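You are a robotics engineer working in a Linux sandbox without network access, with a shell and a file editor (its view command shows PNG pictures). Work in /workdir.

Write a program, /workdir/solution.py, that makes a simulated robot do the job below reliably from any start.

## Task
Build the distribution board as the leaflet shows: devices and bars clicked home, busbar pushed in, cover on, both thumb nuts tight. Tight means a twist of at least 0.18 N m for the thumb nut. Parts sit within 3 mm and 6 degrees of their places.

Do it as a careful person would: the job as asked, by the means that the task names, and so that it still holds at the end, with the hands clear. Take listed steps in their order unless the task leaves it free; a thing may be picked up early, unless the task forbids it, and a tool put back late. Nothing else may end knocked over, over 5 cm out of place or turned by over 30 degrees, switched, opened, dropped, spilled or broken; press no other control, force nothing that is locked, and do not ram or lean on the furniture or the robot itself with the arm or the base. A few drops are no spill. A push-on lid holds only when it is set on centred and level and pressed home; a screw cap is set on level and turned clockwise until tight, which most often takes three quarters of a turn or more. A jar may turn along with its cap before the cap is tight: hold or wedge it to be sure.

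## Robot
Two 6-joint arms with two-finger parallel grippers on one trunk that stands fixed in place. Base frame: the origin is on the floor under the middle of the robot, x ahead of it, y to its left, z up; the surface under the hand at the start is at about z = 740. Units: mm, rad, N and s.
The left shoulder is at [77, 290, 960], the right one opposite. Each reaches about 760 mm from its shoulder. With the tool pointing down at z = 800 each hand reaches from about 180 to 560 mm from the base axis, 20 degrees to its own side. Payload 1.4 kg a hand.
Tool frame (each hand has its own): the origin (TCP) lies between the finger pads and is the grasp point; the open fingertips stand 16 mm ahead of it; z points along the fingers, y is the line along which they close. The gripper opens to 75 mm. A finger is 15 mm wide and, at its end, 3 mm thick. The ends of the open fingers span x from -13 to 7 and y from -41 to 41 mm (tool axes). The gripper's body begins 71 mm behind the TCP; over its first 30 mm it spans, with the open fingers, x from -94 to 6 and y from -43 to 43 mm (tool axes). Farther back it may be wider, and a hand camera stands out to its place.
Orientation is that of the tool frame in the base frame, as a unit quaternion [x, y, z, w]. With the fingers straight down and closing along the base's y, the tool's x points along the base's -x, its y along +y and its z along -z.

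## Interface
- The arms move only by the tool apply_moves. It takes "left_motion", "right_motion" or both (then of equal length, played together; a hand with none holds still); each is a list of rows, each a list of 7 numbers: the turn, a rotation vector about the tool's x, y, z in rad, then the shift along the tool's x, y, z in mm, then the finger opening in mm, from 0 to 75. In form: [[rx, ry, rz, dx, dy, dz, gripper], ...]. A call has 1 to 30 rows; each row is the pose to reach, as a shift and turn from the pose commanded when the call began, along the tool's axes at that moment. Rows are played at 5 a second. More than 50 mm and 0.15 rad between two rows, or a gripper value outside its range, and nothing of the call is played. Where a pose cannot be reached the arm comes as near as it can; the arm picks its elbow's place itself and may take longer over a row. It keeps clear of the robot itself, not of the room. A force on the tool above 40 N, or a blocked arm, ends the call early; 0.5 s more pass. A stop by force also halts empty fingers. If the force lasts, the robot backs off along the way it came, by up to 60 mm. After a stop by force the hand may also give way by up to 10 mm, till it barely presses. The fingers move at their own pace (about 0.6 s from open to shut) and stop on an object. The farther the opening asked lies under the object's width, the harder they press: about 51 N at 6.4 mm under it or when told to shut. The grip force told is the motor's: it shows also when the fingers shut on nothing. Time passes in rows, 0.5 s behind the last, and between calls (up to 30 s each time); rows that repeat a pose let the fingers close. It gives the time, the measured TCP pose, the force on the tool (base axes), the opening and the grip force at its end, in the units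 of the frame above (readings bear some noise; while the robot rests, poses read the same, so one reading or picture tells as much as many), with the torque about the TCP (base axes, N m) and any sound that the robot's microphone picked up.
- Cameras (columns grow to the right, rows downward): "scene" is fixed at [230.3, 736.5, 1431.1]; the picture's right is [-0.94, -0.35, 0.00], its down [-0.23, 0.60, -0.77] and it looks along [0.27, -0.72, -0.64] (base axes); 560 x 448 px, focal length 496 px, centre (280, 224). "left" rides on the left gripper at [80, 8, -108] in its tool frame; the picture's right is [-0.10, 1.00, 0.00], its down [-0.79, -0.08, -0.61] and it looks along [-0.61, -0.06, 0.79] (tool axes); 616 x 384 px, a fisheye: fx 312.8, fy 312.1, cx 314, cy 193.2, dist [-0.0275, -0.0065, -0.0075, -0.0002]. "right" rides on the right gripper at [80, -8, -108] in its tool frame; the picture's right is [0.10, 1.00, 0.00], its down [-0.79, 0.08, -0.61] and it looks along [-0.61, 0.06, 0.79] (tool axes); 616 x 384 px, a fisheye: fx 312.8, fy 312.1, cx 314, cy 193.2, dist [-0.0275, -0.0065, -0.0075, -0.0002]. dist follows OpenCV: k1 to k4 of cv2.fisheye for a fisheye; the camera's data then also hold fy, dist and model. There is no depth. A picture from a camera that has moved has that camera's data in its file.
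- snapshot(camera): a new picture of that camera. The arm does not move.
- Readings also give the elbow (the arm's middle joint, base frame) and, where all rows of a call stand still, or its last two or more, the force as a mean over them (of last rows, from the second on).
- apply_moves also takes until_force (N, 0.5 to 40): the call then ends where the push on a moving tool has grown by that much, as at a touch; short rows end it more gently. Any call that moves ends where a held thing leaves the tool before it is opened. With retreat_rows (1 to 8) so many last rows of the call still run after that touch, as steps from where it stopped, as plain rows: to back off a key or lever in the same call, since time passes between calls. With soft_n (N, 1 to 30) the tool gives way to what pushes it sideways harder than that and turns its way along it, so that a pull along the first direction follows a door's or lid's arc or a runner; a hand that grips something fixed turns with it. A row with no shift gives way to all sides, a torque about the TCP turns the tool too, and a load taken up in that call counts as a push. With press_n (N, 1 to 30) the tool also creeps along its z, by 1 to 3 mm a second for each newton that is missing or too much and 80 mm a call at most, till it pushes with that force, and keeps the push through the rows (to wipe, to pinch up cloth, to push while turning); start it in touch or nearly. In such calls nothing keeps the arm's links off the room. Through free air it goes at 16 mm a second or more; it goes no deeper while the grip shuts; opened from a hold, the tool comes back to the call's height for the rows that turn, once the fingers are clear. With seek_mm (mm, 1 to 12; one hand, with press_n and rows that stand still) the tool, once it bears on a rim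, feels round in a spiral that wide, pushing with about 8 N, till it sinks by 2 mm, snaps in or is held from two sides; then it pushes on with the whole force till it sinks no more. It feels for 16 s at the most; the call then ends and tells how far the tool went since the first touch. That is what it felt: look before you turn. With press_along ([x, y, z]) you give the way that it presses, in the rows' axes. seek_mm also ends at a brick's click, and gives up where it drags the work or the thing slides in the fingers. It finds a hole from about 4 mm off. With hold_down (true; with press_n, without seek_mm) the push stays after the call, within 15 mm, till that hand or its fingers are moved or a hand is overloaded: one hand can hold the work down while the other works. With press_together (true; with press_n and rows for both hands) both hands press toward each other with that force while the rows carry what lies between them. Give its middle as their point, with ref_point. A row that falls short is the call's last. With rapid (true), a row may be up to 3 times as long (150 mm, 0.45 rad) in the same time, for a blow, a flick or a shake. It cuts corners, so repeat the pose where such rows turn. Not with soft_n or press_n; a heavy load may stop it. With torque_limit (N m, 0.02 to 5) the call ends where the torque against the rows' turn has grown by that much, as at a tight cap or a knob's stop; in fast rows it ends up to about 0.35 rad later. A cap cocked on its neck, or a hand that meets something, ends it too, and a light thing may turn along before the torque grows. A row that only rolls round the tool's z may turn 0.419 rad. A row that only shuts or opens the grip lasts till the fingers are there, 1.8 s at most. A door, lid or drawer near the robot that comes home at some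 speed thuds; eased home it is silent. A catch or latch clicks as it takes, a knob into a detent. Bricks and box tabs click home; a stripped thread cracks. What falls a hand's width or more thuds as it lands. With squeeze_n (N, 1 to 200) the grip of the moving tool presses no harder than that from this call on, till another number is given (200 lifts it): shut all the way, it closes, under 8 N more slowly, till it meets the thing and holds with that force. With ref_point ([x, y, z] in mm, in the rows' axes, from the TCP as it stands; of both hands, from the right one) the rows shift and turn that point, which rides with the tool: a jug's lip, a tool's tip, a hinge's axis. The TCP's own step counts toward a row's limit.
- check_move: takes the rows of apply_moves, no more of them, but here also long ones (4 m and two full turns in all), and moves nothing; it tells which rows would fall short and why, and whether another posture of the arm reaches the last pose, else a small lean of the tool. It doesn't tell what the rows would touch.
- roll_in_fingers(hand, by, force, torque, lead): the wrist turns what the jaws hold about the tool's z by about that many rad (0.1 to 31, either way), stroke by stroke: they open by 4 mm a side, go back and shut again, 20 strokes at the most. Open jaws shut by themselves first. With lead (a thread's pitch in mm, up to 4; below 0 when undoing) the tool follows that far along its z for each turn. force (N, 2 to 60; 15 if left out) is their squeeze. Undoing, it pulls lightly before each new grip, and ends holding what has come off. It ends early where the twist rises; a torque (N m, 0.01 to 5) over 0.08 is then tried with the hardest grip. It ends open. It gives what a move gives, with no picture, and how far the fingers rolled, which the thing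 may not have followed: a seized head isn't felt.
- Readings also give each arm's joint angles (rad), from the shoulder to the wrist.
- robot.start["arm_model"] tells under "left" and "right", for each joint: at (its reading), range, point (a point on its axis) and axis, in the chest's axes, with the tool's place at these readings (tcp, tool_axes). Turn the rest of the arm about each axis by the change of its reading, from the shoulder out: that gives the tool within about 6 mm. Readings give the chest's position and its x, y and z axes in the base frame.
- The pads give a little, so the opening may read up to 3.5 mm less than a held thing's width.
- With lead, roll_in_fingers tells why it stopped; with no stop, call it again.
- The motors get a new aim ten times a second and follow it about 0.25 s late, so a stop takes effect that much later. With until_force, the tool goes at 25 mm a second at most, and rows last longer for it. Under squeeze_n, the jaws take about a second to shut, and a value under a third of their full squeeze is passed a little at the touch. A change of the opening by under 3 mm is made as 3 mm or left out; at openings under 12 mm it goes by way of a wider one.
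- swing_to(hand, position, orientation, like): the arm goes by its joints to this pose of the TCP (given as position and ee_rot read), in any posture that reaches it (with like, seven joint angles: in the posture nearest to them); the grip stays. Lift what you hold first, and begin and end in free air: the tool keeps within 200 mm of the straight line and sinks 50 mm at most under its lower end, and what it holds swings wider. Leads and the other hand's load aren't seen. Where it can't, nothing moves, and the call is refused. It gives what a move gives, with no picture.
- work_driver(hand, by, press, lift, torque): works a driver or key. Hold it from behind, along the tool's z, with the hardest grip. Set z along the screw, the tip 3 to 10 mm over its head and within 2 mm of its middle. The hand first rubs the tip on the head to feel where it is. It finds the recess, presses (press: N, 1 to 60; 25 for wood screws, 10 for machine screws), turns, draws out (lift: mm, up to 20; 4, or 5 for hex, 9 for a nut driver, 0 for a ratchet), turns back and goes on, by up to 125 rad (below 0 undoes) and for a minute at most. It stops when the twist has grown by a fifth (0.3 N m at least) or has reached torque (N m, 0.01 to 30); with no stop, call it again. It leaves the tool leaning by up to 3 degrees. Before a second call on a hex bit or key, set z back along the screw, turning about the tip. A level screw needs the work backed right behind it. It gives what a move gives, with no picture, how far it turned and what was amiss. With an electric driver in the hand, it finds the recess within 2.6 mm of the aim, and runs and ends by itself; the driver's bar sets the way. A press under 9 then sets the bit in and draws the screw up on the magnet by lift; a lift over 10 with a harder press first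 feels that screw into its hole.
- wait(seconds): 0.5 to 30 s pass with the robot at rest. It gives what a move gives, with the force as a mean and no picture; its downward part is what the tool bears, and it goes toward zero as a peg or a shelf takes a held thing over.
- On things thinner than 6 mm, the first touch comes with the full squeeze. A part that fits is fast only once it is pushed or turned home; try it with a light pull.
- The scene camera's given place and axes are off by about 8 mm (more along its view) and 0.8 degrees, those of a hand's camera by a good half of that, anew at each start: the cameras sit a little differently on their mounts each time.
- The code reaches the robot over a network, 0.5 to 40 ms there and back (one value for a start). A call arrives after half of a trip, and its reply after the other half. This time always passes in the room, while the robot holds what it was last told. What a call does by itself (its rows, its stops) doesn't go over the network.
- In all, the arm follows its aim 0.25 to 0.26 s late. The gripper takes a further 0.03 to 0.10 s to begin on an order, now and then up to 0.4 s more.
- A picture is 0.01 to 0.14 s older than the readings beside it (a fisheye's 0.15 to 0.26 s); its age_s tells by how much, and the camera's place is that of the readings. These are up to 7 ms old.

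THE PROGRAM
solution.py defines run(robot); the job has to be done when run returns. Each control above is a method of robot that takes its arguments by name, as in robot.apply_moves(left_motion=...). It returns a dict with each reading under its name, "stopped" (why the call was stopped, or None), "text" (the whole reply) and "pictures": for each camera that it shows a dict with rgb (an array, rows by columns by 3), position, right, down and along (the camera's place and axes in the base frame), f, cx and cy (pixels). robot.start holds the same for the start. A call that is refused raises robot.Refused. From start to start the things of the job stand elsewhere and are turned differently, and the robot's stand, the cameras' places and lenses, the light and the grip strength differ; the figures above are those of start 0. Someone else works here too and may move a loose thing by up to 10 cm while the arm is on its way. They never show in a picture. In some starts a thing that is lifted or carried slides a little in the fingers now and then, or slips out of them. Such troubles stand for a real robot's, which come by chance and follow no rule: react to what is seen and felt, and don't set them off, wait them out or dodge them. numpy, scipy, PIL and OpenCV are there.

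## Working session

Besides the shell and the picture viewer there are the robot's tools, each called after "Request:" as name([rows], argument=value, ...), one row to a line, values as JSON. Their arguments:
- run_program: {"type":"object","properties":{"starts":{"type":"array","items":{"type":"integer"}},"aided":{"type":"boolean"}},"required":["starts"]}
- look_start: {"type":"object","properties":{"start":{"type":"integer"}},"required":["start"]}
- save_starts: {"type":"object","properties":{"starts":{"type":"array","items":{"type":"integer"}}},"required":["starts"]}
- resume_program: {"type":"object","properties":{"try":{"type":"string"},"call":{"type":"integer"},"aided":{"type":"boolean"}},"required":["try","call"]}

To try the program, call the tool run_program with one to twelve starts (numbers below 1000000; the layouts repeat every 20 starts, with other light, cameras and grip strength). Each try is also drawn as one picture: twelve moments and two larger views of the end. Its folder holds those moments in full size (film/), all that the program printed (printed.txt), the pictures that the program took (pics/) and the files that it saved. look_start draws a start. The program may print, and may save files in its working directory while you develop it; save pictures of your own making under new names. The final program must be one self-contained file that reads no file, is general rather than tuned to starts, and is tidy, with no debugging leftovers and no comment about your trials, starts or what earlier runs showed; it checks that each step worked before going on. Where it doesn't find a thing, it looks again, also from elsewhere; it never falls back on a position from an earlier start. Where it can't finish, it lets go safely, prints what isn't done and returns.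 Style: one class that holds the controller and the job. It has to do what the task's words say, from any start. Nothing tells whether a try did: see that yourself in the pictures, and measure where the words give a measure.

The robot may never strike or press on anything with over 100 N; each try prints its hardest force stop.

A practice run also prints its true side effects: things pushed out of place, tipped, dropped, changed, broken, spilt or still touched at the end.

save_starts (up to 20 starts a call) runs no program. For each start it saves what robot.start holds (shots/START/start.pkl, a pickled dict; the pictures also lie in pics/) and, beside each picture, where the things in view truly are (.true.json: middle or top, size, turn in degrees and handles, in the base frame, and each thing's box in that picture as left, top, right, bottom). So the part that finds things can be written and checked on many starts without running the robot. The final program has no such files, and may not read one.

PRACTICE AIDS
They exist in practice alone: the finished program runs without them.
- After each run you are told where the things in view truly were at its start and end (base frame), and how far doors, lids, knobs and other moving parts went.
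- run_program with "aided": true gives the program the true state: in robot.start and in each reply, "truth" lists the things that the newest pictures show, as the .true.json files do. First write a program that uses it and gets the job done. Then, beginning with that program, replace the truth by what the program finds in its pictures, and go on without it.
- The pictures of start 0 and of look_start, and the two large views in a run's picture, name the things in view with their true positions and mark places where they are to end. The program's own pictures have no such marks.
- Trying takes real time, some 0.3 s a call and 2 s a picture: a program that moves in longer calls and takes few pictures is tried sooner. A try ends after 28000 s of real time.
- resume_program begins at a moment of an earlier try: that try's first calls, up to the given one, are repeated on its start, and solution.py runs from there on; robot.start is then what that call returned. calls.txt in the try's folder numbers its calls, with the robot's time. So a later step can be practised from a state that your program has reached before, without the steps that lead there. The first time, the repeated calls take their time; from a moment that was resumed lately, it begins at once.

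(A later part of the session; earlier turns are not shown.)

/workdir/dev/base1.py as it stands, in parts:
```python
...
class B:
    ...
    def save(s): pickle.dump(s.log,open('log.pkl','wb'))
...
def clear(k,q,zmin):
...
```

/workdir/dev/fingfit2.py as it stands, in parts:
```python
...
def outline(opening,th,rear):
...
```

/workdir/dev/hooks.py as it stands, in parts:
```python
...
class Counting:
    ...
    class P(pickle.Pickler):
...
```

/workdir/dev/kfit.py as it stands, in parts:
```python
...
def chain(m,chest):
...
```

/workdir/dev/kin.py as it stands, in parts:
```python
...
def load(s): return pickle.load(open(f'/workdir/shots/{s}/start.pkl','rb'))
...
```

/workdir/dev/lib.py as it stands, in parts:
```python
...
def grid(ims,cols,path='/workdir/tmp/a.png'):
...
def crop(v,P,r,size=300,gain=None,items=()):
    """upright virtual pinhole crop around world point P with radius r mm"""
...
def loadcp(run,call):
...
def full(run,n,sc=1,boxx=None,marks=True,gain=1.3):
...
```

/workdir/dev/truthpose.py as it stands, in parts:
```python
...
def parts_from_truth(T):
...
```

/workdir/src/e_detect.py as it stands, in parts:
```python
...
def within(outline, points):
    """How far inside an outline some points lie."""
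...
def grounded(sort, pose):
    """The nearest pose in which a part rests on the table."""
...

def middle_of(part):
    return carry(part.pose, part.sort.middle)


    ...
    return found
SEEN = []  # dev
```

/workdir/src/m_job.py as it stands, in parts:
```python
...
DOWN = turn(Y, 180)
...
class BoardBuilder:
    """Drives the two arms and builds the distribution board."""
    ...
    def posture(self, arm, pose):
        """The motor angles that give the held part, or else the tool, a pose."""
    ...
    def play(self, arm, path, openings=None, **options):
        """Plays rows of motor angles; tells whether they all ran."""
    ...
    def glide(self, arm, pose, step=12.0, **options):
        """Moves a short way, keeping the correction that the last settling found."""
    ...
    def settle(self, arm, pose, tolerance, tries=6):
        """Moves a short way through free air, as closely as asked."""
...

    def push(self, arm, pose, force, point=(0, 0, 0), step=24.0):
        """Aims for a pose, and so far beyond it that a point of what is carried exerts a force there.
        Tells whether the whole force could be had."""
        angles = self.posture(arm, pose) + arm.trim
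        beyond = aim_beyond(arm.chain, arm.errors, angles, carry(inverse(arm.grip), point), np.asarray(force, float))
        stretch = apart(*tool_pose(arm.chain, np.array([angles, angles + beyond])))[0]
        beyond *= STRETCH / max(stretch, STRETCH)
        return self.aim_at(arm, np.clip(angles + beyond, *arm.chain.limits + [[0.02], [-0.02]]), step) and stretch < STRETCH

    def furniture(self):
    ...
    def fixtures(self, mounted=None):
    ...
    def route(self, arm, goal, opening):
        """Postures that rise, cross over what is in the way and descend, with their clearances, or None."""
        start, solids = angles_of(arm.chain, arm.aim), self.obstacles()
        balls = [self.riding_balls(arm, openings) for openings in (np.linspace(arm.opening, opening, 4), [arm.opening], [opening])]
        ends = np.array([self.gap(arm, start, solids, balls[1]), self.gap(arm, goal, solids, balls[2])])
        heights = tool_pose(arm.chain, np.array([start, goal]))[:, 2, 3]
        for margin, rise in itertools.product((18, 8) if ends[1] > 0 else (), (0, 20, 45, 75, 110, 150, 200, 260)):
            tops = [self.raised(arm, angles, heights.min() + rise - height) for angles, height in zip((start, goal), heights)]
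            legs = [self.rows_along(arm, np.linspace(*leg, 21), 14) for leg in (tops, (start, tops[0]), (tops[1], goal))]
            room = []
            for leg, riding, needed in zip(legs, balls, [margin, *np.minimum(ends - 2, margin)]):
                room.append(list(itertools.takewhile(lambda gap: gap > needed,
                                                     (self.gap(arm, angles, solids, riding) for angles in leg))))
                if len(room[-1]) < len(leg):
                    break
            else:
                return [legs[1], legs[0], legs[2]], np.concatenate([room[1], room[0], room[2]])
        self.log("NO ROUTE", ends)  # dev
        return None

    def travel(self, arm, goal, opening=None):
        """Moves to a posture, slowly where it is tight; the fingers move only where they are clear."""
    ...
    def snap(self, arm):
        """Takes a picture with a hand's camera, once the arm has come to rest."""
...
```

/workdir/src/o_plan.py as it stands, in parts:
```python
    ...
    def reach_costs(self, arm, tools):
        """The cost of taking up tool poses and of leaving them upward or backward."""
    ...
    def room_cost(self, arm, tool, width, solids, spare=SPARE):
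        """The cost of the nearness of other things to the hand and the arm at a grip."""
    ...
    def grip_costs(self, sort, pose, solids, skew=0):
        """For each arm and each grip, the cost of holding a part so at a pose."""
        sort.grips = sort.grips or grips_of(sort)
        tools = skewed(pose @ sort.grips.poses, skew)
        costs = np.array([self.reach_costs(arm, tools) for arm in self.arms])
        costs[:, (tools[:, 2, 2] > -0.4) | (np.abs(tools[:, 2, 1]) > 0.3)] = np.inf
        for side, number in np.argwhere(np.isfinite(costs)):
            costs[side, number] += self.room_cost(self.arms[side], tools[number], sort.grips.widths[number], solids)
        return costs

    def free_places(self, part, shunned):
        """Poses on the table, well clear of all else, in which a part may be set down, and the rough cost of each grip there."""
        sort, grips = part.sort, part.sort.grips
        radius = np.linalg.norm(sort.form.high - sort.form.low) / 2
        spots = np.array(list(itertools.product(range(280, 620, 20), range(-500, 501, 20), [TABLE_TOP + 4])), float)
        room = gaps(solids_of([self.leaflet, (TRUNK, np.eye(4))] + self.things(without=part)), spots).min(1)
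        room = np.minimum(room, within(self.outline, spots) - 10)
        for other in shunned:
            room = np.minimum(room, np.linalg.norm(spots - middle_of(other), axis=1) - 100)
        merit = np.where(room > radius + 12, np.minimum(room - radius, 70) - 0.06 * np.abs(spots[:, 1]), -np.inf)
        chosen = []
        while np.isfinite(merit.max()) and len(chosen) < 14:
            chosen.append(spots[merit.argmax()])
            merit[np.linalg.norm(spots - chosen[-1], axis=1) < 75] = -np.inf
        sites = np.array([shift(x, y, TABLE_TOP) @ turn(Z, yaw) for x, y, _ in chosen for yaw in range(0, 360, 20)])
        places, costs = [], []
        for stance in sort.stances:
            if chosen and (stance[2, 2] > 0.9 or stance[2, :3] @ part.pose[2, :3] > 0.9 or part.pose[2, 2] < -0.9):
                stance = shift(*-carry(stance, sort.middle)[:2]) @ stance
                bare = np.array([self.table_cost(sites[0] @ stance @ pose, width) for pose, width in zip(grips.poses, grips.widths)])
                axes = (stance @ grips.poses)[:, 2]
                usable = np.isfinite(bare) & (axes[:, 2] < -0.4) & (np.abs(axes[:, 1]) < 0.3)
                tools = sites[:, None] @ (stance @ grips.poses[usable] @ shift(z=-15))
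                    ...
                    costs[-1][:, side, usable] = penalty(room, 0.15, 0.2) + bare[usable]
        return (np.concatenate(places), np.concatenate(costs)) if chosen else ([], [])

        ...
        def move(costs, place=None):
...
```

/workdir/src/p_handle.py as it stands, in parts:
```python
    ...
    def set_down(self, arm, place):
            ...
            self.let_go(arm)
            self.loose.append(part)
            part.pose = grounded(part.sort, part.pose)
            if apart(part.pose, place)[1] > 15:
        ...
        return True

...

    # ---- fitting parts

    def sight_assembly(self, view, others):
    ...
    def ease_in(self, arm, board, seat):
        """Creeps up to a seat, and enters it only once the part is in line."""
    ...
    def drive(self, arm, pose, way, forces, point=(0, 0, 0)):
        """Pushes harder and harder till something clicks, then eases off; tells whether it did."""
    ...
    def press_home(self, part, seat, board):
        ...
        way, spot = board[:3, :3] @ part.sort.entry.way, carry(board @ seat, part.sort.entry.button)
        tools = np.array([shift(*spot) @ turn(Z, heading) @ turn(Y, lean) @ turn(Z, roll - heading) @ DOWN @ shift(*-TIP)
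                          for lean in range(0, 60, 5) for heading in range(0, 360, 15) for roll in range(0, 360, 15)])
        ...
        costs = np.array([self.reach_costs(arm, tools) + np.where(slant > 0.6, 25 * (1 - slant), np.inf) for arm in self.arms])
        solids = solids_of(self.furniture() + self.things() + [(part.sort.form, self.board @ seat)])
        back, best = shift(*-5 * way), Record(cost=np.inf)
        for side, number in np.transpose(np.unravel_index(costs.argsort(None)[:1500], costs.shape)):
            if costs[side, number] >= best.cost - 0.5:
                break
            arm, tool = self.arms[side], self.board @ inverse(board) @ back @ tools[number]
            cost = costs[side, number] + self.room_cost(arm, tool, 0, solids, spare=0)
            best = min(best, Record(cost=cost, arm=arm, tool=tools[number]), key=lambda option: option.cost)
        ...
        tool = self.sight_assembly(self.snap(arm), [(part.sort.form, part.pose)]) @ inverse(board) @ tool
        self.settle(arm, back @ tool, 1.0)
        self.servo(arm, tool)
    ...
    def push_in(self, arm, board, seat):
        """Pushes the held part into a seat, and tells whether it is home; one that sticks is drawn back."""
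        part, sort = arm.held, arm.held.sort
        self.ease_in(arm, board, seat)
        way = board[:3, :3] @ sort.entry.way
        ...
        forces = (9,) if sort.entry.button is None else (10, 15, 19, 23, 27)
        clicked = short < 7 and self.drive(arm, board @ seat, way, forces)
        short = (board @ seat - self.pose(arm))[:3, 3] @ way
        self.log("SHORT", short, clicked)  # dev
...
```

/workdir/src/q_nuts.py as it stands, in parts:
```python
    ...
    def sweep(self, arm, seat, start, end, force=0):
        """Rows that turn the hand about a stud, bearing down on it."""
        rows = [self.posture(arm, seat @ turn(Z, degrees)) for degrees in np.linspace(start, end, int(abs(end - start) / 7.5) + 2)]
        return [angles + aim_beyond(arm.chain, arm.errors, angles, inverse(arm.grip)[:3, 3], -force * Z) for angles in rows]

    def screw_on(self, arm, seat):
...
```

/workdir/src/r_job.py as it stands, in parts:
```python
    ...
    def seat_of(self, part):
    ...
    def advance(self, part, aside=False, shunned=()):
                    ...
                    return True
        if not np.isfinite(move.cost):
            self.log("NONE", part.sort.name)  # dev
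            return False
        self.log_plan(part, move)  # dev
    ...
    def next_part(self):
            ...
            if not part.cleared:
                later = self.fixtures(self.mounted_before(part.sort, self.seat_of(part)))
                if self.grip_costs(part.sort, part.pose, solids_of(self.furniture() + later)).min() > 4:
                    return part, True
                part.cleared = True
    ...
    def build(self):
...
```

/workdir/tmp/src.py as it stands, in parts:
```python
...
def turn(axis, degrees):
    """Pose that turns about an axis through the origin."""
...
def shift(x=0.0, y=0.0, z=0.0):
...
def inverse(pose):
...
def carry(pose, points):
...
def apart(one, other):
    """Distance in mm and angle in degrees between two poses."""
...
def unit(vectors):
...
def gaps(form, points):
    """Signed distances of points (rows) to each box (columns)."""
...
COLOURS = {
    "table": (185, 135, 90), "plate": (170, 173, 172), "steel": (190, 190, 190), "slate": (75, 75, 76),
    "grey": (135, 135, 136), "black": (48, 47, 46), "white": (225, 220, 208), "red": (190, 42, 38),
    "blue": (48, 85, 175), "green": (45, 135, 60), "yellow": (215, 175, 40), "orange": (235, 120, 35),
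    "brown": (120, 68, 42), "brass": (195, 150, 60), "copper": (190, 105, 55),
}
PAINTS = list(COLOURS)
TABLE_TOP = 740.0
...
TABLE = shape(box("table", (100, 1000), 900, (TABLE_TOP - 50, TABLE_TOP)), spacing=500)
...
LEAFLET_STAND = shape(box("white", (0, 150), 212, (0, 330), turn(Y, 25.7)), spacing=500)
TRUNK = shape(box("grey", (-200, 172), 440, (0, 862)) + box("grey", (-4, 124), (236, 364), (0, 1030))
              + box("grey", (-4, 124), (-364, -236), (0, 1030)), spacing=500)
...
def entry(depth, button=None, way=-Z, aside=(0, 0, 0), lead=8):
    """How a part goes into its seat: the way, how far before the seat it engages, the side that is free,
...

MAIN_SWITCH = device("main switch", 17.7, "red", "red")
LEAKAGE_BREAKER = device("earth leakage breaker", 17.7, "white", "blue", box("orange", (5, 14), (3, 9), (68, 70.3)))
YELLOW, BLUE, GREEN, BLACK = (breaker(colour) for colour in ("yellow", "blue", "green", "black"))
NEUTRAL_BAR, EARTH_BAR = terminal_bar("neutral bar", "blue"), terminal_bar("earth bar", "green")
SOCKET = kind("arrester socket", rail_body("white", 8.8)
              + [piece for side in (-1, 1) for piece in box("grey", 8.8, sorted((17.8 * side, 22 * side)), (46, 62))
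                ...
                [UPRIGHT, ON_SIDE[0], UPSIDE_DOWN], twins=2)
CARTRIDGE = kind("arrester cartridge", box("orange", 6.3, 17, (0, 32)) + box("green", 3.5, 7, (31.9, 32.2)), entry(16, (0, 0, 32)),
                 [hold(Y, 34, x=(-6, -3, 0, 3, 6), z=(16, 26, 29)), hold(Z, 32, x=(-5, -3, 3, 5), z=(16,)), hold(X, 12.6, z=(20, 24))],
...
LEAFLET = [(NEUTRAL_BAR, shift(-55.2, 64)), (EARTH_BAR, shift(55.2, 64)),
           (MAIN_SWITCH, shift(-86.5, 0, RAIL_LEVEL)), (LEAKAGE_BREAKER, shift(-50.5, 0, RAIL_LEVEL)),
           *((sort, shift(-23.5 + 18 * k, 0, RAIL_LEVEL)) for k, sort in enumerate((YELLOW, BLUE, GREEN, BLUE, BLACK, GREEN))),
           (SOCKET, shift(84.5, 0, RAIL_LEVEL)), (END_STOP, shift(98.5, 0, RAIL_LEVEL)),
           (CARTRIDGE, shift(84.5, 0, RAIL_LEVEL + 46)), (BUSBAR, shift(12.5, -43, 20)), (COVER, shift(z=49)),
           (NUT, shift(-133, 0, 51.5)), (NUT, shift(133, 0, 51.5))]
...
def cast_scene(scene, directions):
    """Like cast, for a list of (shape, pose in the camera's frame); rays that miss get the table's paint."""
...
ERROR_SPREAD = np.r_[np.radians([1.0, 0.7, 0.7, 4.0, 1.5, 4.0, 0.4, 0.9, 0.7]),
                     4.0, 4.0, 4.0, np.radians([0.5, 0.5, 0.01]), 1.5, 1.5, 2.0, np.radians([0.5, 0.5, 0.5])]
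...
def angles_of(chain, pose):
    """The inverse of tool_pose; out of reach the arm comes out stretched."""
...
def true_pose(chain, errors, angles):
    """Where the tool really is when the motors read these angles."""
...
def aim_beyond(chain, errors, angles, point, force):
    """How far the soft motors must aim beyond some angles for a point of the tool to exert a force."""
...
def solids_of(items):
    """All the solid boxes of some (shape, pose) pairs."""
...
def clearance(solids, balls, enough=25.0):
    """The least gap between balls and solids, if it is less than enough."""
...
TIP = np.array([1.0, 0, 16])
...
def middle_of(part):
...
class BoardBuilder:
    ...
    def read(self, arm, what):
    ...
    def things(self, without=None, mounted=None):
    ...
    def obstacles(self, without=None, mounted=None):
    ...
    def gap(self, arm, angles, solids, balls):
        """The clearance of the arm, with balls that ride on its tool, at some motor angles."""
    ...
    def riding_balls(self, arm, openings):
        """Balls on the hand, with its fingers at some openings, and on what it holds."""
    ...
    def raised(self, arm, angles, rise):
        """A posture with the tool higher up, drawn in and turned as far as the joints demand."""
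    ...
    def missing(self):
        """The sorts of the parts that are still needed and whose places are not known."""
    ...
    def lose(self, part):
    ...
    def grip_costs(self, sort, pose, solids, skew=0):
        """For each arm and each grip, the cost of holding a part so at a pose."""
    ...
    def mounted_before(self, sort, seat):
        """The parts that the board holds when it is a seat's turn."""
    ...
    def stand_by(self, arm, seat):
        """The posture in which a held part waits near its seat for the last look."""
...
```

```bash
cd /workdir && cat > /tmp/t.py <<'EOF'
exec(open('/workdir/dev/lib.py').read())
b,_=loadcp('031_start203',519); arm=b.arms[1]
seat=[s for so,s in LEAFLET][len(b.mounted)]
goal=b.stand_by(arm,seat); solids=b.obstacles(); balls=b.riding_balls(arm,[0])
print(b.board[:3,3],b.leaflet[1][:3,3],goal,arm.chain.limits)
for rise in (0,20,45,75,110):
    top=b.raised(arm,goal,rise); P=true_pose(arm.chain,arm.errors,top)
    print(rise,top,P[:3,3],[round(b.gap(arm,a,solids,balls),1) for a in np.linspace(top,goal,8)])
start=angles_of(arm.chain,arm.aim)
for rise in (0,20,45,75,110):
    top=b.raised(arm,start,rise); P=true_pose(arm.chain,arm.errors,top)
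    print(rise,top,P[:3,3],[round(b.gap(arm,a,solids,balls),1) for a in np.linspace(top,start,8)])
EOF
python /tmp/t.py | sed 's/np.float64//g'
```

```text
[503.63 -73.3  748.  ] [712.   -71.93 740.  ] [-0.67  1.16  0.36  1.19 -0.44  0.85] [[-3.02 -1.54 -0.21 -1.3  -1.54 -2.06]
 [ 2.58  2.06  2.81  1.78  1.54  2.06]]
0 [-0.67  1.16  0.36  1.19 -0.44  0.85] [505.95 -77.44 846.04] [(9.4), (9.4), (9.4), (9.4), (9.4), (9.4), (9.4), (9.4)]
20 [-0.67  1.13  0.35  1.23 -0.44  0.85] [502.1  -74.43 866.07] [(6.6), (6.8), (7.3), (7.7), (8.1), (8.6), (9.0), (9.4)]
45 [-0.67  1.05  0.4   1.26 -0.45  0.85] [494.41 -68.26 891.12] [(4.6), (1.8), (3.3), (4.7), (5.9), (7.0), (8.2), (9.4)]
75 [-0.66  1.    0.37  1.34 -0.45  0.85] [486.74 -62.15 921.18] [25.0, (22.7), (12.3), (3.8), (3.9), (6.0), (7.6), (9.4)]
110 [-0.66  0.93  0.35  1.42 -0.45  0.86] [475.23 -52.88 956.27] [25.0, 25.0, 25.0, (22.1), (7.4), (4.1), (6.7), (9.4)]
0 [ 0.22  0.5   1.63  1.06 -0.58  1.7 ] [417.45 332.5  825.61] [(17.3), (17.3), (17.3), (17.3), (17.3), (17.3), (17.3), (17.3)]
20 [ 0.22  0.46  1.59  1.13 -0.58  1.7 ] [417.45 332.36 845.58] [25.0, 25.0, 25.0, 25.0, 25.0, (22.9), (20.1), (17.3)]
45 [ 0.22  0.42  1.55  1.22 -0.58  1.7 ] [417.46 332.18 870.55] [25.0, 25.0, 25.0, 25.0, 25.0, 25.0, (23.6), (17.3)]
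75 [ 0.22  0.38  1.47  1.33 -0.58  1.7 ] [417.47 331.97 900.52] [25.0, 25.0, 25.0, 25.0, 25.0, 25.0, 25.0, (17.3)]
110 [ 0.22  0.35  1.37  1.46 -0.58  1.7 ] [417.49 331.73 935.5 ] [25.0, 25.0, 25.0, 25.0, 25.0, 25.0, 25.0, (17.3)]
```

```bash
cd /workdir && python - <<'EOF'
p='/workdir/src/m_job.py'; s=open(p).read()
s=s.replace('''        for margin, rise in itertools.product((18, 8) if ends[1] > 0 else (), (0, 20, 45, 75, 110, 150, 200, 260)):''',
'''        for margin, rise in itertools.product((18, 8, 2.5) if ends[1] > 0 else (), (0, 20, 45, 75, 110, 150, 200, 260)):''')
s=s.replace("[margin, *np.minimum(ends - 2, margin)]","[max(margin, 8), *np.minimum(ends - 2, margin)]")
open(p,'w').write(s)
p='/workdir/src/p_handle.py'; s=open(p).read()
s=s.replace('''        part, sort = arm.held, arm.held.sort
        self.ease_in(arm, board, seat)''','''        part, sort, clicks = arm.held, arm.held.sort, self.clicks
        self.ease_in(arm, board, seat)''')
s=s.replace('''        clicked = short < 7 and self.drive(arm, board @ seat, way, forces)
''','''        clicked = self.clicks > clicks or short < 7 and self.drive(arm, board @ seat, way, forces)
''')
open(p,'w').write(s)
p='/workdir/src/r_job.py'; s=open(p).read()
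s=s.replace('''                later = self.fixtures(self.mounted_before(part.sort, self.seat_of(part)))
                if self.grip_costs(part.sort, part.pose, solids_of(self.furniture() + later)).min() > 4:
''','''                now, later = (self.grip_costs(part.sort, part.pose, solids_of(self.furniture() + self.fixtures(mounted))).min()
                              for mounted in (self.mounted, self.mounted_before(part.sort, self.seat_of(part))))
                if later > now + 0.7:
''')
open(p,'w').write(s)
EOF
cat > dev/plantest.py <<'EOF'
import time,sys
exec(open('/workdir/dev/lib.py').read()); exec(open('/workdir/dev/truthpose.py').read())
OUT=[]
def _log(b,*a):
    if a[0] in('EARLY','NONE','NUDGE'): OUT.append(' %s %s'%(a[0],a[1][:9]))
BoardBuilder.log=_log; BoardBuilder.checkpoint=lambda *a,**k:None
def _lp(b,p,m):
    lean=lambda P:np.degrees(np.arccos(-(P@m.grip)[2,2]))
    OUT.append(' %s:%s%.0f[%.0f>%.0f]%s%s'%(p.sort.name[:2]+p.sort.name.split()[-1][:3],m.arm.name[0],m.cost,lean(p.pose),lean(b.board@m.seat if m.place is None else m.place),'s' if m.skew else '','|' if m.place is None else ''))
BoardBuilder.log_plan=_lp
def _pick(b,p,m): m.arm.held=p; b.loose=[q for q in b.loose if q is not p]; return True
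def _down(b,arm,place): p=arm.held; p.pose=place; b.loose.append(p); arm.held=None
def _inst(b,arm,seat): p=arm.held; p.seat=seat; b.mounted.append(p); arm.held=None
def _fm(b):
    while len(b.mounted)<17 and LEAFLET[len(b.mounted)][0] in b.missing():
        b.mounted.append(Record(sort=LEAFLET[len(b.mounted)][0],seat=LEAFLET[len(b.mounted)][1]))
        if len(b.mounted)==17: raise StopIteration
def _shove(b,part,way): part.pose=shift(*way.way)@part.pose; return True
BoardBuilder.pick=_pick; BoardBuilder.set_down=_down; BoardBuilder.install=_inst; BoardBuilder.find_missing=_fm; BoardBuilder.shove=_shove
def mock(s):
    st=pickle.load(open(f'/workdir/shots/{s%20}/start.pkl','rb')); b=BoardBuilder(Record(start=st)); rng=np.random.default_rng(s)
    T=json.load(open(f'/workdir/shots/{s%20}/pics/000_scene.true.json'))['things']; b.loose=parts_from_truth(T)
    B=json.load(open('/workdir/tmp/boards.json'))[str(s%20)]; b.board=shift(B[0],B[1],748)@turn(Z,B[2])
    b.leaflet=(LEAFLET_STAND,shift(B[0]+200,B[1],740)); b.unknown=[]; b.outline=np.float32([[[150,-540]],[[900,-540]],[[900,640]],[[150,640]]])
    for p in b.loose: p.cleared=False
    if s>=20:
        for a in b.arms: a.errors=rng.normal(size=len(ERROR_SPREAD))*ERROR_SPREAD*0.8
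    return b
if __name__=='__main__':
  for s in map(int,sys.argv[1:]):
    b=mock(s); t=time.time(); OUT.clear()
    try: b.build()
    except StopIteration: pass
    print(s,'OK' if len(b.mounted)==17 else 'FAIL %d'%len(b.mounted),sum(':' in o for o in OUT),'moves %.0fs'%(time.time()-t),''.join(OUT) if os.environ.get('V') else ''.join(o for o in OUT if ':' not in o),flush=True)
EOF
(python dev/plantest.py 0 1 2 3 4 5 6 7 8 9 > /tmp/o1 2>&1 & python dev/plantest.py 10 11 12 13 14 15 16 17 18 19 > /tmp/o2 2>&1; wait); cat /tmp/o1 /tmp/o2
```

```text
0 OK 29 moves 57s 
1 OK 22 moves 32s 
2 OK 27 moves 41s  EARLY busbar
3 OK 27 moves 37s  EARLY busbar
4 OK 27 moves 39s  EARLY busbar
5 FAIL 10 18 moves 31s  NONE arrester 
6 FAIL 14 24 moves 34s  EARLY busbar NONE cover
7 OK 26 moves 38s  EARLY busbar
8 FAIL 14 22 moves 38s  NONE cover
9 OK 23 moves 39s  EARLY busbar
10 OK 27 moves 56s  EARLY busbar
11 FAIL 14 26 moves 35s  EARLY busbar NONE cover
12 FAIL 2 5 moves 16s  NONE main swit
13 OK 25 moves 36s  EARLY busbar
14 FAIL 13 24 moves 34s  NONE busbar
15 FAIL 12 21 moves 31s  EARLY busbar NONE arrester 
16 FAIL 3 8 moves 18s  NONE earth lea
17 OK 25 moves 40s  EARLY busbar
18 OK 28 moves 42s 
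19 OK 27 moves 44s  EARLY earth lea EARLY arrester 
```

```bash
cd /workdir && cat > /tmp/t.py <<'EOF'
__name__='x'
exec(open('/workdir/dev/plantest.py').read())
def draw(b,hi=None,sc=0.45):
    im=np.full((int(820*sc),int(1400*sc),3),235,np.uint8)
    px=lambda P:np.int32(np.c_[(700-P[:,1])*sc,(900-P[:,0])*sc])
    cv2.polylines(im,[px(np.c_[b.outline[:,0],np.zeros(len(b.outline))])],True,(90,60,30))
    for form,pose in [b.leaflet]+b.things():
        for k in np.argsort(carry(pose,form.corners)[...,2].max(1)):
            cv2.fillConvexPoly(im,cv2.convexHull(px(carry(pose,form.corners[k]))),tuple(int(c*0.9) for c in COLOURS[PAINTS[form.paint[k]]]))
    for a in b.arms: cv2.circle(im,tuple(px(a.chain.foot[None])[0]),int(517*sc),(0,0,255)); 
    if hi is not None: cv2.circle(im,tuple(px(middle_of(hi)[None])[0]),22,(255,0,0),1)
    return im
ims=[]
for s,name in ((5,'arrester socket'),(6,'cover'),(8,'cover'),(11,'cover'),(12,'main switch'),(14,'busbar'),(15,'arrester cartridge'),(16,'earth leakage breaker')):
    b=mock(s); p=[q for q in b.loose if q.sort.name==name][0]
    bare=b.grip_costs(p.sort,p.pose,solids_of([(TABLE,np.eye(4)),(TRUNK,np.eye(4))]))
    fix=b.grip_costs(p.sort,p.pose,solids_of(b.furniture()+b.fixtures()))
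    print(s,name,middle_of(p).round(),'bare',bare.min(1),np.isfinite(bare).sum(),'fix',fix.min(1),np.isfinite(fix).sum())
    im=draw(b,p); cv2.putText(im,str(s),(5,20),0,0.7,(0,0,0),2); ims.append(im)
grid(ims,2)
EOF
python /tmp/t.py
```

```text
5 arrester socket [ 716. -308.  749.] bare [inf inf] 0 fix [inf inf] 0
6 cover [ 632. -418.  751.] bare [0.41  inf] 4 fix [0.41  inf] 4
8 cover [ 585. -380.  751.] bare [0.32  inf] 8 fix [0.32  inf] 8
11 cover [ 656. -487.  751.] bare [inf inf] 0 fix [inf inf] 0
12 main switch [670. 149. 758.] bare [inf inf] 0 fix [inf inf] 0
14 busbar [668.  24. 747.] bare [inf inf] 0 fix [inf inf] 0
15 arrester cartridge [665. -19. 746.] bare [4.85  inf] 1 fix [inf inf] 0
16 earth leakage breaker [739. 217. 758.] bare [inf inf] 0 fix [inf inf] 0
```

View /workdir/tmp/a.png

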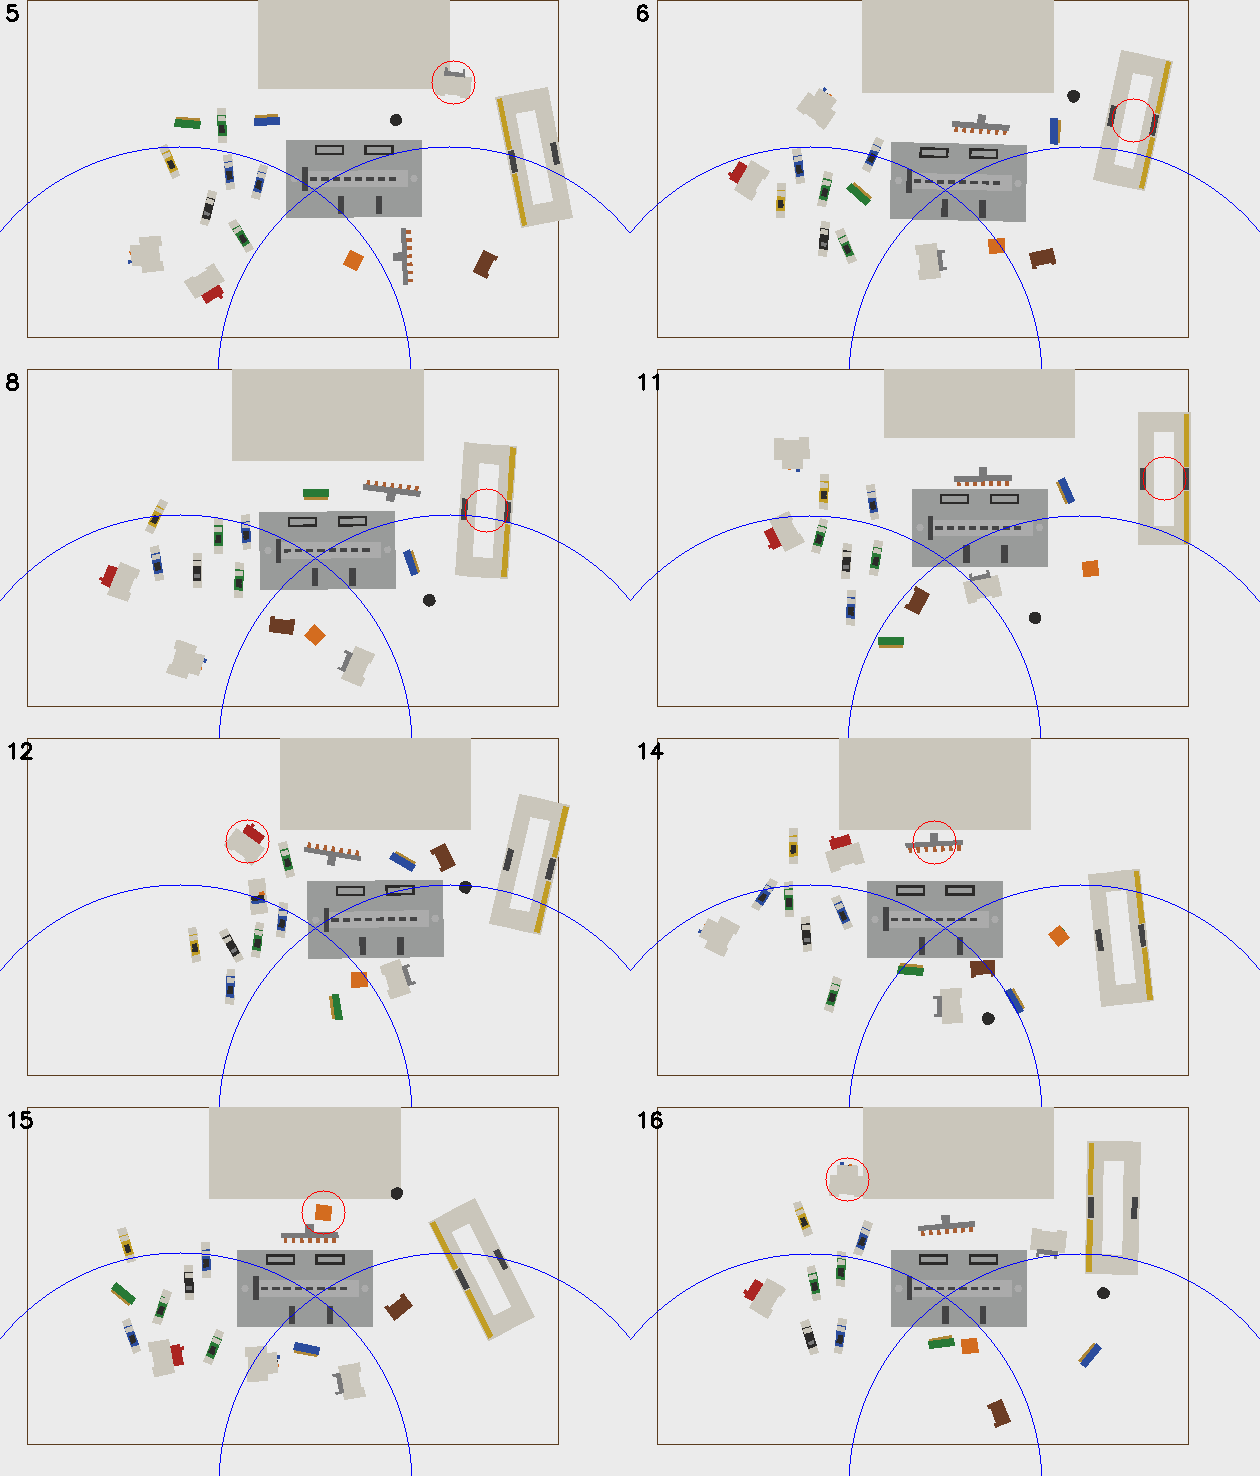

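```bash
cd /workdir
python - <<'EOF'
p='/workdir/src/o_plan.py'; s=open(p).read()
i=s.index('    def free_places'); j=s.index('        places, costs = [], []')
s=s[:i]+'''    def room_on_table(self, points, part, shunned=()):
        """How far points on the table are from its edge, from all things but a part, and from the space round shunned parts."""
        solids = solids_of([self.leaflet, (TRUNK, np.eye(4))] + self.things(without=part))
        points = points * (1, 1, 0) + (TABLE_TOP + 4) * Z
        return np.min([gaps(solids, points).min(1), within(self.outline, points) - 10]
                      + [np.linalg.norm(points - middle_of(other), axis=1) - 100 for other in shunned], 0)

    def free_sites(self, part, shunned):
        """Places and headings on the table that leave room for a part."""
        form = part.sort.form
        radius = np.linalg.norm(form.high - form.low) / 2
        spots = np.array(list(itertools.product(range(280, 620, 20), range(-500, 501, 20), [TABLE_TOP])))
        room = self.room_on_table(spots, part, shunned) - min(radius, 60)
        merit, sites = np.where(room > 12, np.minimum(room, 70) - 0.06 * np.abs(spots[:, 1]), -np.inf), []
        while np.isfinite(merit.max()) and len(sites) < 250:
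            sites += [site for site in (shift(*spots[merit.argmax()]) @ turn(Z, yaw) for yaw in range(0, 360, 20)) if radius < 60
                      or self.room_on_table(carry(site, form.points[::9] - part.sort.middle), part, shunned).min() > 15]
            merit[np.linalg.norm(spots - spots[merit.argmax()], axis=1) < 75] = -np.inf
        return np.array(sites)

    def free_places(self, part, shunned):
        """Poses in which a part may be set down, and the rough cost of each grip there."""
        sort, grips, sites = part.sort, part.sort.grips, self.free_sites(part, shunned)
        awry = part.pose[2, 2] < -0.9 or not resting(sort, part.pose)
'''+s[j:]
s=s.replace("if chosen and (stance[2, 2] > 0.9 or stance[2, :3] @ part.pose[2, :3] > 0.9 or part.pose[2, 2] < -0.9):","if len(sites) and (awry or stance[2, 2] > 0.9 or stance[2, :3] @ part.pose[2, :3] > 0.9):")
s=s.replace("np.concatenate(costs)) if chosen else ([], [])","np.concatenate(costs)) if places else ([], [])")
s=s.replace("costs[:, (tools[:, 2, 2] > -0.4) | (np.abs(tools[:, 2, 1]) > 0.3)] = np.inf","costs[:, (tools[:, 2, 2] > -0.4) | (np.abs(tools[:, 2, 1]) > 0.75)] = np.inf")
s+='''
    def fingertip(self, spots, way, solids):
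        """The arm and the tool pose, with its tip at the origin, that can press most easily along a way at all of some spots."""
        tools = np.array([turn(Z, heading) @ turn(Y, lean) @ turn(Z, roll - heading) @ DOWN @ shift(*-TIP)
                          for lean in range(0, 65, 5) for heading in range(0, 360, 15) for roll in range(0, 360, 15)])
        slant = tools[:, :3, 2] @ way
        costs = np.array([np.max([self.reach_costs(arm, shift(*spot) @ tools) for spot in spots], 0) for arm in self.arms])
        costs += np.where(slant > 0.45, 25 * (1 - slant), np.inf)
        best = Record(cost=np.inf)
        for side, number in np.transpose(np.unravel_index(costs.argsort(None)[:1500], costs.shape)):
            if costs[side, number] >= best.cost - 0.5:
                break
            arm, tool = self.arms[side], tools[number]
            room = max(self.room_cost(arm, shift(*spot - 5 * way) @ tool, 0, solids, spare=0) for spot in spots)
            best = min(best, Record(cost=costs[side, number] + room, arm=arm, tool=tool), key=lambda option: option.cost)
        return best

    def ease_of(self, part, pose, solids):
        """A cost of taking a part at a pose that is low only if there are several ways, and else shrinks toward the arms."""
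        costs = np.sort(self.grip_costs(part.sort, pose, solids) + part.sort.grips.costs, None)[:6]
        return np.minimum(costs, 20).mean() + min(np.linalg.norm(arm.chain.foot - pose[:3, 3]) for arm in self.arms) / 30

    def plan_drag(self, part):
        """A straight slide after which a part is easier to take, with the fingertip that does it, or None."""
        solids, points = self.obstacles(without=part), carry(part.pose, part.sort.form.points[::3])
        balls = np.c_[points[:, :2], np.maximum(points[:, 2], points[:, 2].min() + 4), np.zeros(len(points))]
        now, options = self.ease_of(part, part.pose, solids), []
        least = min(clearance(solids, balls) - 0.5, 3)
        for heading, length in itertools.product(range(0, 360, 20), (30, 60, 100, 140)):
            way = carry(turn(Z, heading), length * X)
            if (within(self.outline, [middle_of(part) + way])[0] > 50
                    and all(clearance(solids, balls + np.r_[way * k / length, 0]) > least for k in range(5, length + 15, 5))):
                options.append((self.ease_of(part, shift(*way) @ part.pose, solids) + length / 60, way))
        spot = top_spot(part.sort.form, part.pose)
        for cost, way in sorted(options, key=lambda option: option[0])[:8]:
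            finger = self.fingertip([spot, spot + way / 2, spot + way], -Z, solids) if cost < now else None
            if finger and np.isfinite(finger.cost):
                return Record(arm=finger.arm, tool=shift(*spot) @ finger.tool, way=way)
        return None
'''
open(p,'w').write(s)

p='/workdir/src/e_detect.py'; s=open(p).read()
s=s.replace('''def middle_of(part):''','''def resting(sort, pose):
    return np.less(apart(grounded(sort, pose), pose), (5, 8)).all()


def middle_of(part):''')
s=s.replace('''SEEN = []  # dev
''','''SEEN = []  # dev


def heights(items, spots):
    """How high some shapes rise above spots on the table."""
    eye = spots.mean(0) + 3e4 * Z
    reach = cast_scene([(form, shift(*-eye) @ pose) for form, pose in items], unit(spots - eye))[0]
    return np.maximum(np.linalg.norm(spots - eye, axis=1) - reach, 0)


def top_spot(form, pose):
    """A flat place on top of a shape, near its middle."""
    steps = np.array(list(itertools.product(range(-40, 41, 2), range(-40, 41, 2), [0])))
    spots = steps + (*carry(pose, (form.low + form.high) / 2)[:2], TABLE_TOP)
    rise = heights([(form, pose)], spots)
    rough = ndimage.morphological_gradient(rise.reshape(41, 41), 6).ravel()
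    best = np.where(rise > 0, rough + np.linalg.norm(steps, axis=1) / 20, np.inf).argmin()
    return spots[best] + rise[best] * Z
''')
open(p,'w').write(s)

p='/workdir/src/r_job.py'; s=open(p).read()
s=s.replace('''        if not np.isfinite(move.cost):
            self.log("NONE", part.sort.name)  # dev
''','''        if not (move.taking < 10 and np.isfinite(move.cost)) and self.drag(part):
            return True
        if not np.isfinite(move.cost):
            self.log("NONE", part.sort.name)  # dev
''')
s=s.replace("if later > now + 0.7:","if later > min(now + 0.7, 5):")
open(p,'w').write(s)

p='/workdir/src/p_handle.py'; s=open(p).read()
s=s.replace('''    # ---- fitting parts
''','''    def drag(self, part):
        """Slides a part that is hard to take where it lies, with a fingertip on its top; tells whether it tried."""
        slide = self.plan_drag(part)
        if slide is None:
            return False
        arm, planned = slide.arm, middle_of(part)
        self.log("DRAG", part.sort.name, arm.name, planned, slide.way, slide.tool[:3, 2])  # dev
        if not self.travel(arm, self.posture(arm, shift(z=30) @ slide.tool @ shift(z=-20)), 0):
            self.mishaps.append((arm, slide.tool))
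            return True
        seen = self.locate(part, self.snap(arm))
        if seen is not None and np.linalg.norm(carry(seen, part.sort.middle) - planned) < 15:
            tool = shift(*carry(seen, part.sort.middle) - planned) @ slide.tool
            self.settle(arm, shift(z=8) @ tool, 1.5)
            self.push(arm, tool, -4 * Z, TIP)
            shares = np.linspace(0, 1, int(np.linalg.norm(slide.way) / 5))
            self.play(arm, [self.bearing(arm, shift(*share * slide.way) @ tool, -4 * Z, TIP) + arm.trim for share in shares])
            self.glide(arm, shift(z=30) @ self.tool(arm))
            part.pose = shift(*slide.way) @ part.pose
            self.lose(part)
        return True

    # ---- fitting parts
''')
i=s.index("        tools = np.array([shift(*spot) @ turn(Z, heading)"); j=s.index("        self.loose.append(part)\n        away")
s=s[:i]+'''        solids = solids_of(self.furniture() + self.things() + [(part.sort.form, self.board @ seat)])
        best = self.fingertip([carry(self.board @ seat, part.sort.entry.button)], way, solids)
        self.log("PRESS", best.cost, best.cost < 99 and (best.arm.name, best.tool[:3, 2]))  # dev
        if not np.isfinite(best.cost):
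            return False
        arm, tool = best.arm, shift(*spot) @ best.tool
'''+s[j:]
s=s.replace("self.settle(arm, back @ tool, 1.0)","self.settle(arm, shift(*-5 * way) @ tool, 1.0)")
open(p,'w').write(s)

p='/workdir/src/m_job.py'; s=open(p).read()
s=s.replace('''    def push(self, arm, pose, force, point=(0, 0, 0), step=24.0):
        """Aims for a pose, and so far beyond it that a point of what is carried exerts a force there.
        Tells whether the whole force could be had."""
        angles = self.posture(arm, pose) + arm.trim
        beyond = aim_beyond(arm.chain, arm.errors, angles, carry(inverse(arm.grip), point), np.asarray(force, float))
''','''    def bearing(self, arm, pose, force, point=(0, 0, 0)):
        """The motor angles that aim for a pose, and so far beyond it that a point of what is carried exerts a force there."""
        angles = self.posture(arm, pose)
        return angles + aim_beyond(arm.chain, arm.errors, angles, carry(inverse(arm.grip), point), force)

    def push(self, arm, pose, force, point=(0, 0, 0), step=24.0):
        """Bears on something at a pose; tells whether the whole force could be had."""
        angles = self.posture(arm, pose) + arm.trim
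        beyond = self.bearing(arm, pose, force, point) + arm.trim - angles
''')
open(p,'w').write(s)
p='/workdir/src/q_nuts.py'; s=open(p).read()
s=s.replace('''        rows = [self.posture(arm, seat @ turn(Z, degrees)) for degrees in np.linspace(start, end, int(abs(end - start) / 7.5) + 2)]
        return [angles + aim_beyond(arm.chain, arm.errors, angles, inverse(arm.grip)[:3, 3], -force * Z) for angles in rows]
''','''        return [self.bearing(arm, seat @ turn(Z, degrees), -force * Z)
                for degrees in np.linspace(start, end, int(abs(end - start) / 7.5) + 2)]
''')
open(p,'w').write(s)
p='/workdir/dev/plantest.py'; s=open(p).read()
s=s.replace("def _shove(b,part,way): part.pose=shift(*way.way)@part.pose; return True","""def _drag(b,part):
    d=b.plan_drag(part)
    if d: part.pose=shift(*d.way)@part.pose; OUT.append(' DRAG %s %s %s lean %.0f'%(part.sort.name[-8:],d.arm.name[0],d.way[:2].round(),np.degrees(np.arccos(-d.tool[2,2]))))
    return d is not None""").replace("BoardBuilder.shove=_shove","BoardBuilder.drag=_drag")
open(p,'w').write(s)
EOF
(python dev/plantest.py 5 6 8 11 > /tmp/o1 2>&1 & python dev/plantest.py 12 14 15 16 > /tmp/o2 2>&1; wait); cat /tmp/o1 /tmp/o2
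```

```text
5 OK 25 moves 49s  EARLY arrester  DRAG r socket r [-140.    0.] lean 30
6 OK 28 moves 37s  EARLY busbar
8 OK 25 moves 37s 
11 OK 27 moves 35s  EARLY busbar EARLY cover DRAG cover r [-132.   48.] lean 25
12 OK 28 moves 52s  EARLY busbar EARLY main swit DRAG n switch l [-107.   90.] lean 25
14 OK 28 moves 40s  EARLY busbar DRAG busbar l [-50.  87.] lean 35 DRAG busbar l [17. 98.] lean 15
15 FAIL 16 25 moves 62s  EARLY busbar EARLY arrester  EARLY thumb nut NONE thumb nut NONE thumb nut
16 OK 26 moves 34s  EARLY busbar EARLY cover DRAG cover r [-50. -87.] lean 25 EARLY earth lea DRAG  breaker l [-94.  34.] lean 40
```

```bash
cd /workdir && cat > /tmp/t.py <<'EOF'
from PIL import Image
import json
ims=[]
for k in (15,5,16):
    im=Image.open(f'/workdir/shots/{k}/pics/000_scene.png').convert('RGB').crop((60,40,400,300)).resize((680,520),Image.LANCZOS); ims.append(im)
    print(k,[(t['name'],t['centre']) for t in json.load(open(f'/workdir/shots/{k}/pics/000_scene.true.json'))['things'] if t['centre'][0]>660])
W=Image.new('RGB',(1360,520))
for i,im in enumerate(ims[:2]): W.paste(im,(680*i,0))
W.save('/workdir/tmp/a.png')
EOF
python /tmp/t.py; grep -h "" tmp/boards.json | cut -c1-900
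```

```text
15 [('arrester cartridge', [665.0, -19.0, 747.0]), ('thumb nut', [708.0, -182.0, 746.0])]
5 [('arrester socket', [716.0, -308.0, 749.0])]
16 [('board cover', [676.0, -373.0, 751.0]), ('earth leakage breaker', [739.0, 217.0, 758.0])]
{"0": [496.9796561778176, -84.0864511393815, -90.01610026241804], "1": [498.00439646603314, -28.366172393599427, -89.62170755461307], "2": [496.4486456662005, -28.172975844935305, -89.8328217446656], "3": [494.4916291085646, -77.47325511929934, -90.23506051338194], "4": [497.0970781731154, -82.4419956290852, -90.23069482488918], "5": [502.6558693188692, -87.15612018986867, -89.87379771836991], "6": [495.33868057619935, -29.55835718644222, -91.17163204873842], "7": [498.56280236678055, 22.763826150961133, -90.32169017819865], "8": [496.9977613958489, -28.134790803583734, -89.58941800607465], "9": [500.0825917509247, -32.06979810594562, -89.26381065561124], "10": [495.4689464877282, -32.55107406567522, -89.53779551147814], "11": [546.9417386569705, -76.84462079306397, -90.04054229793613], "12": [496.954513870849, -134.50074487843133, -89.3200531627879], "13": [494.9925200726164, 23.9007708
```

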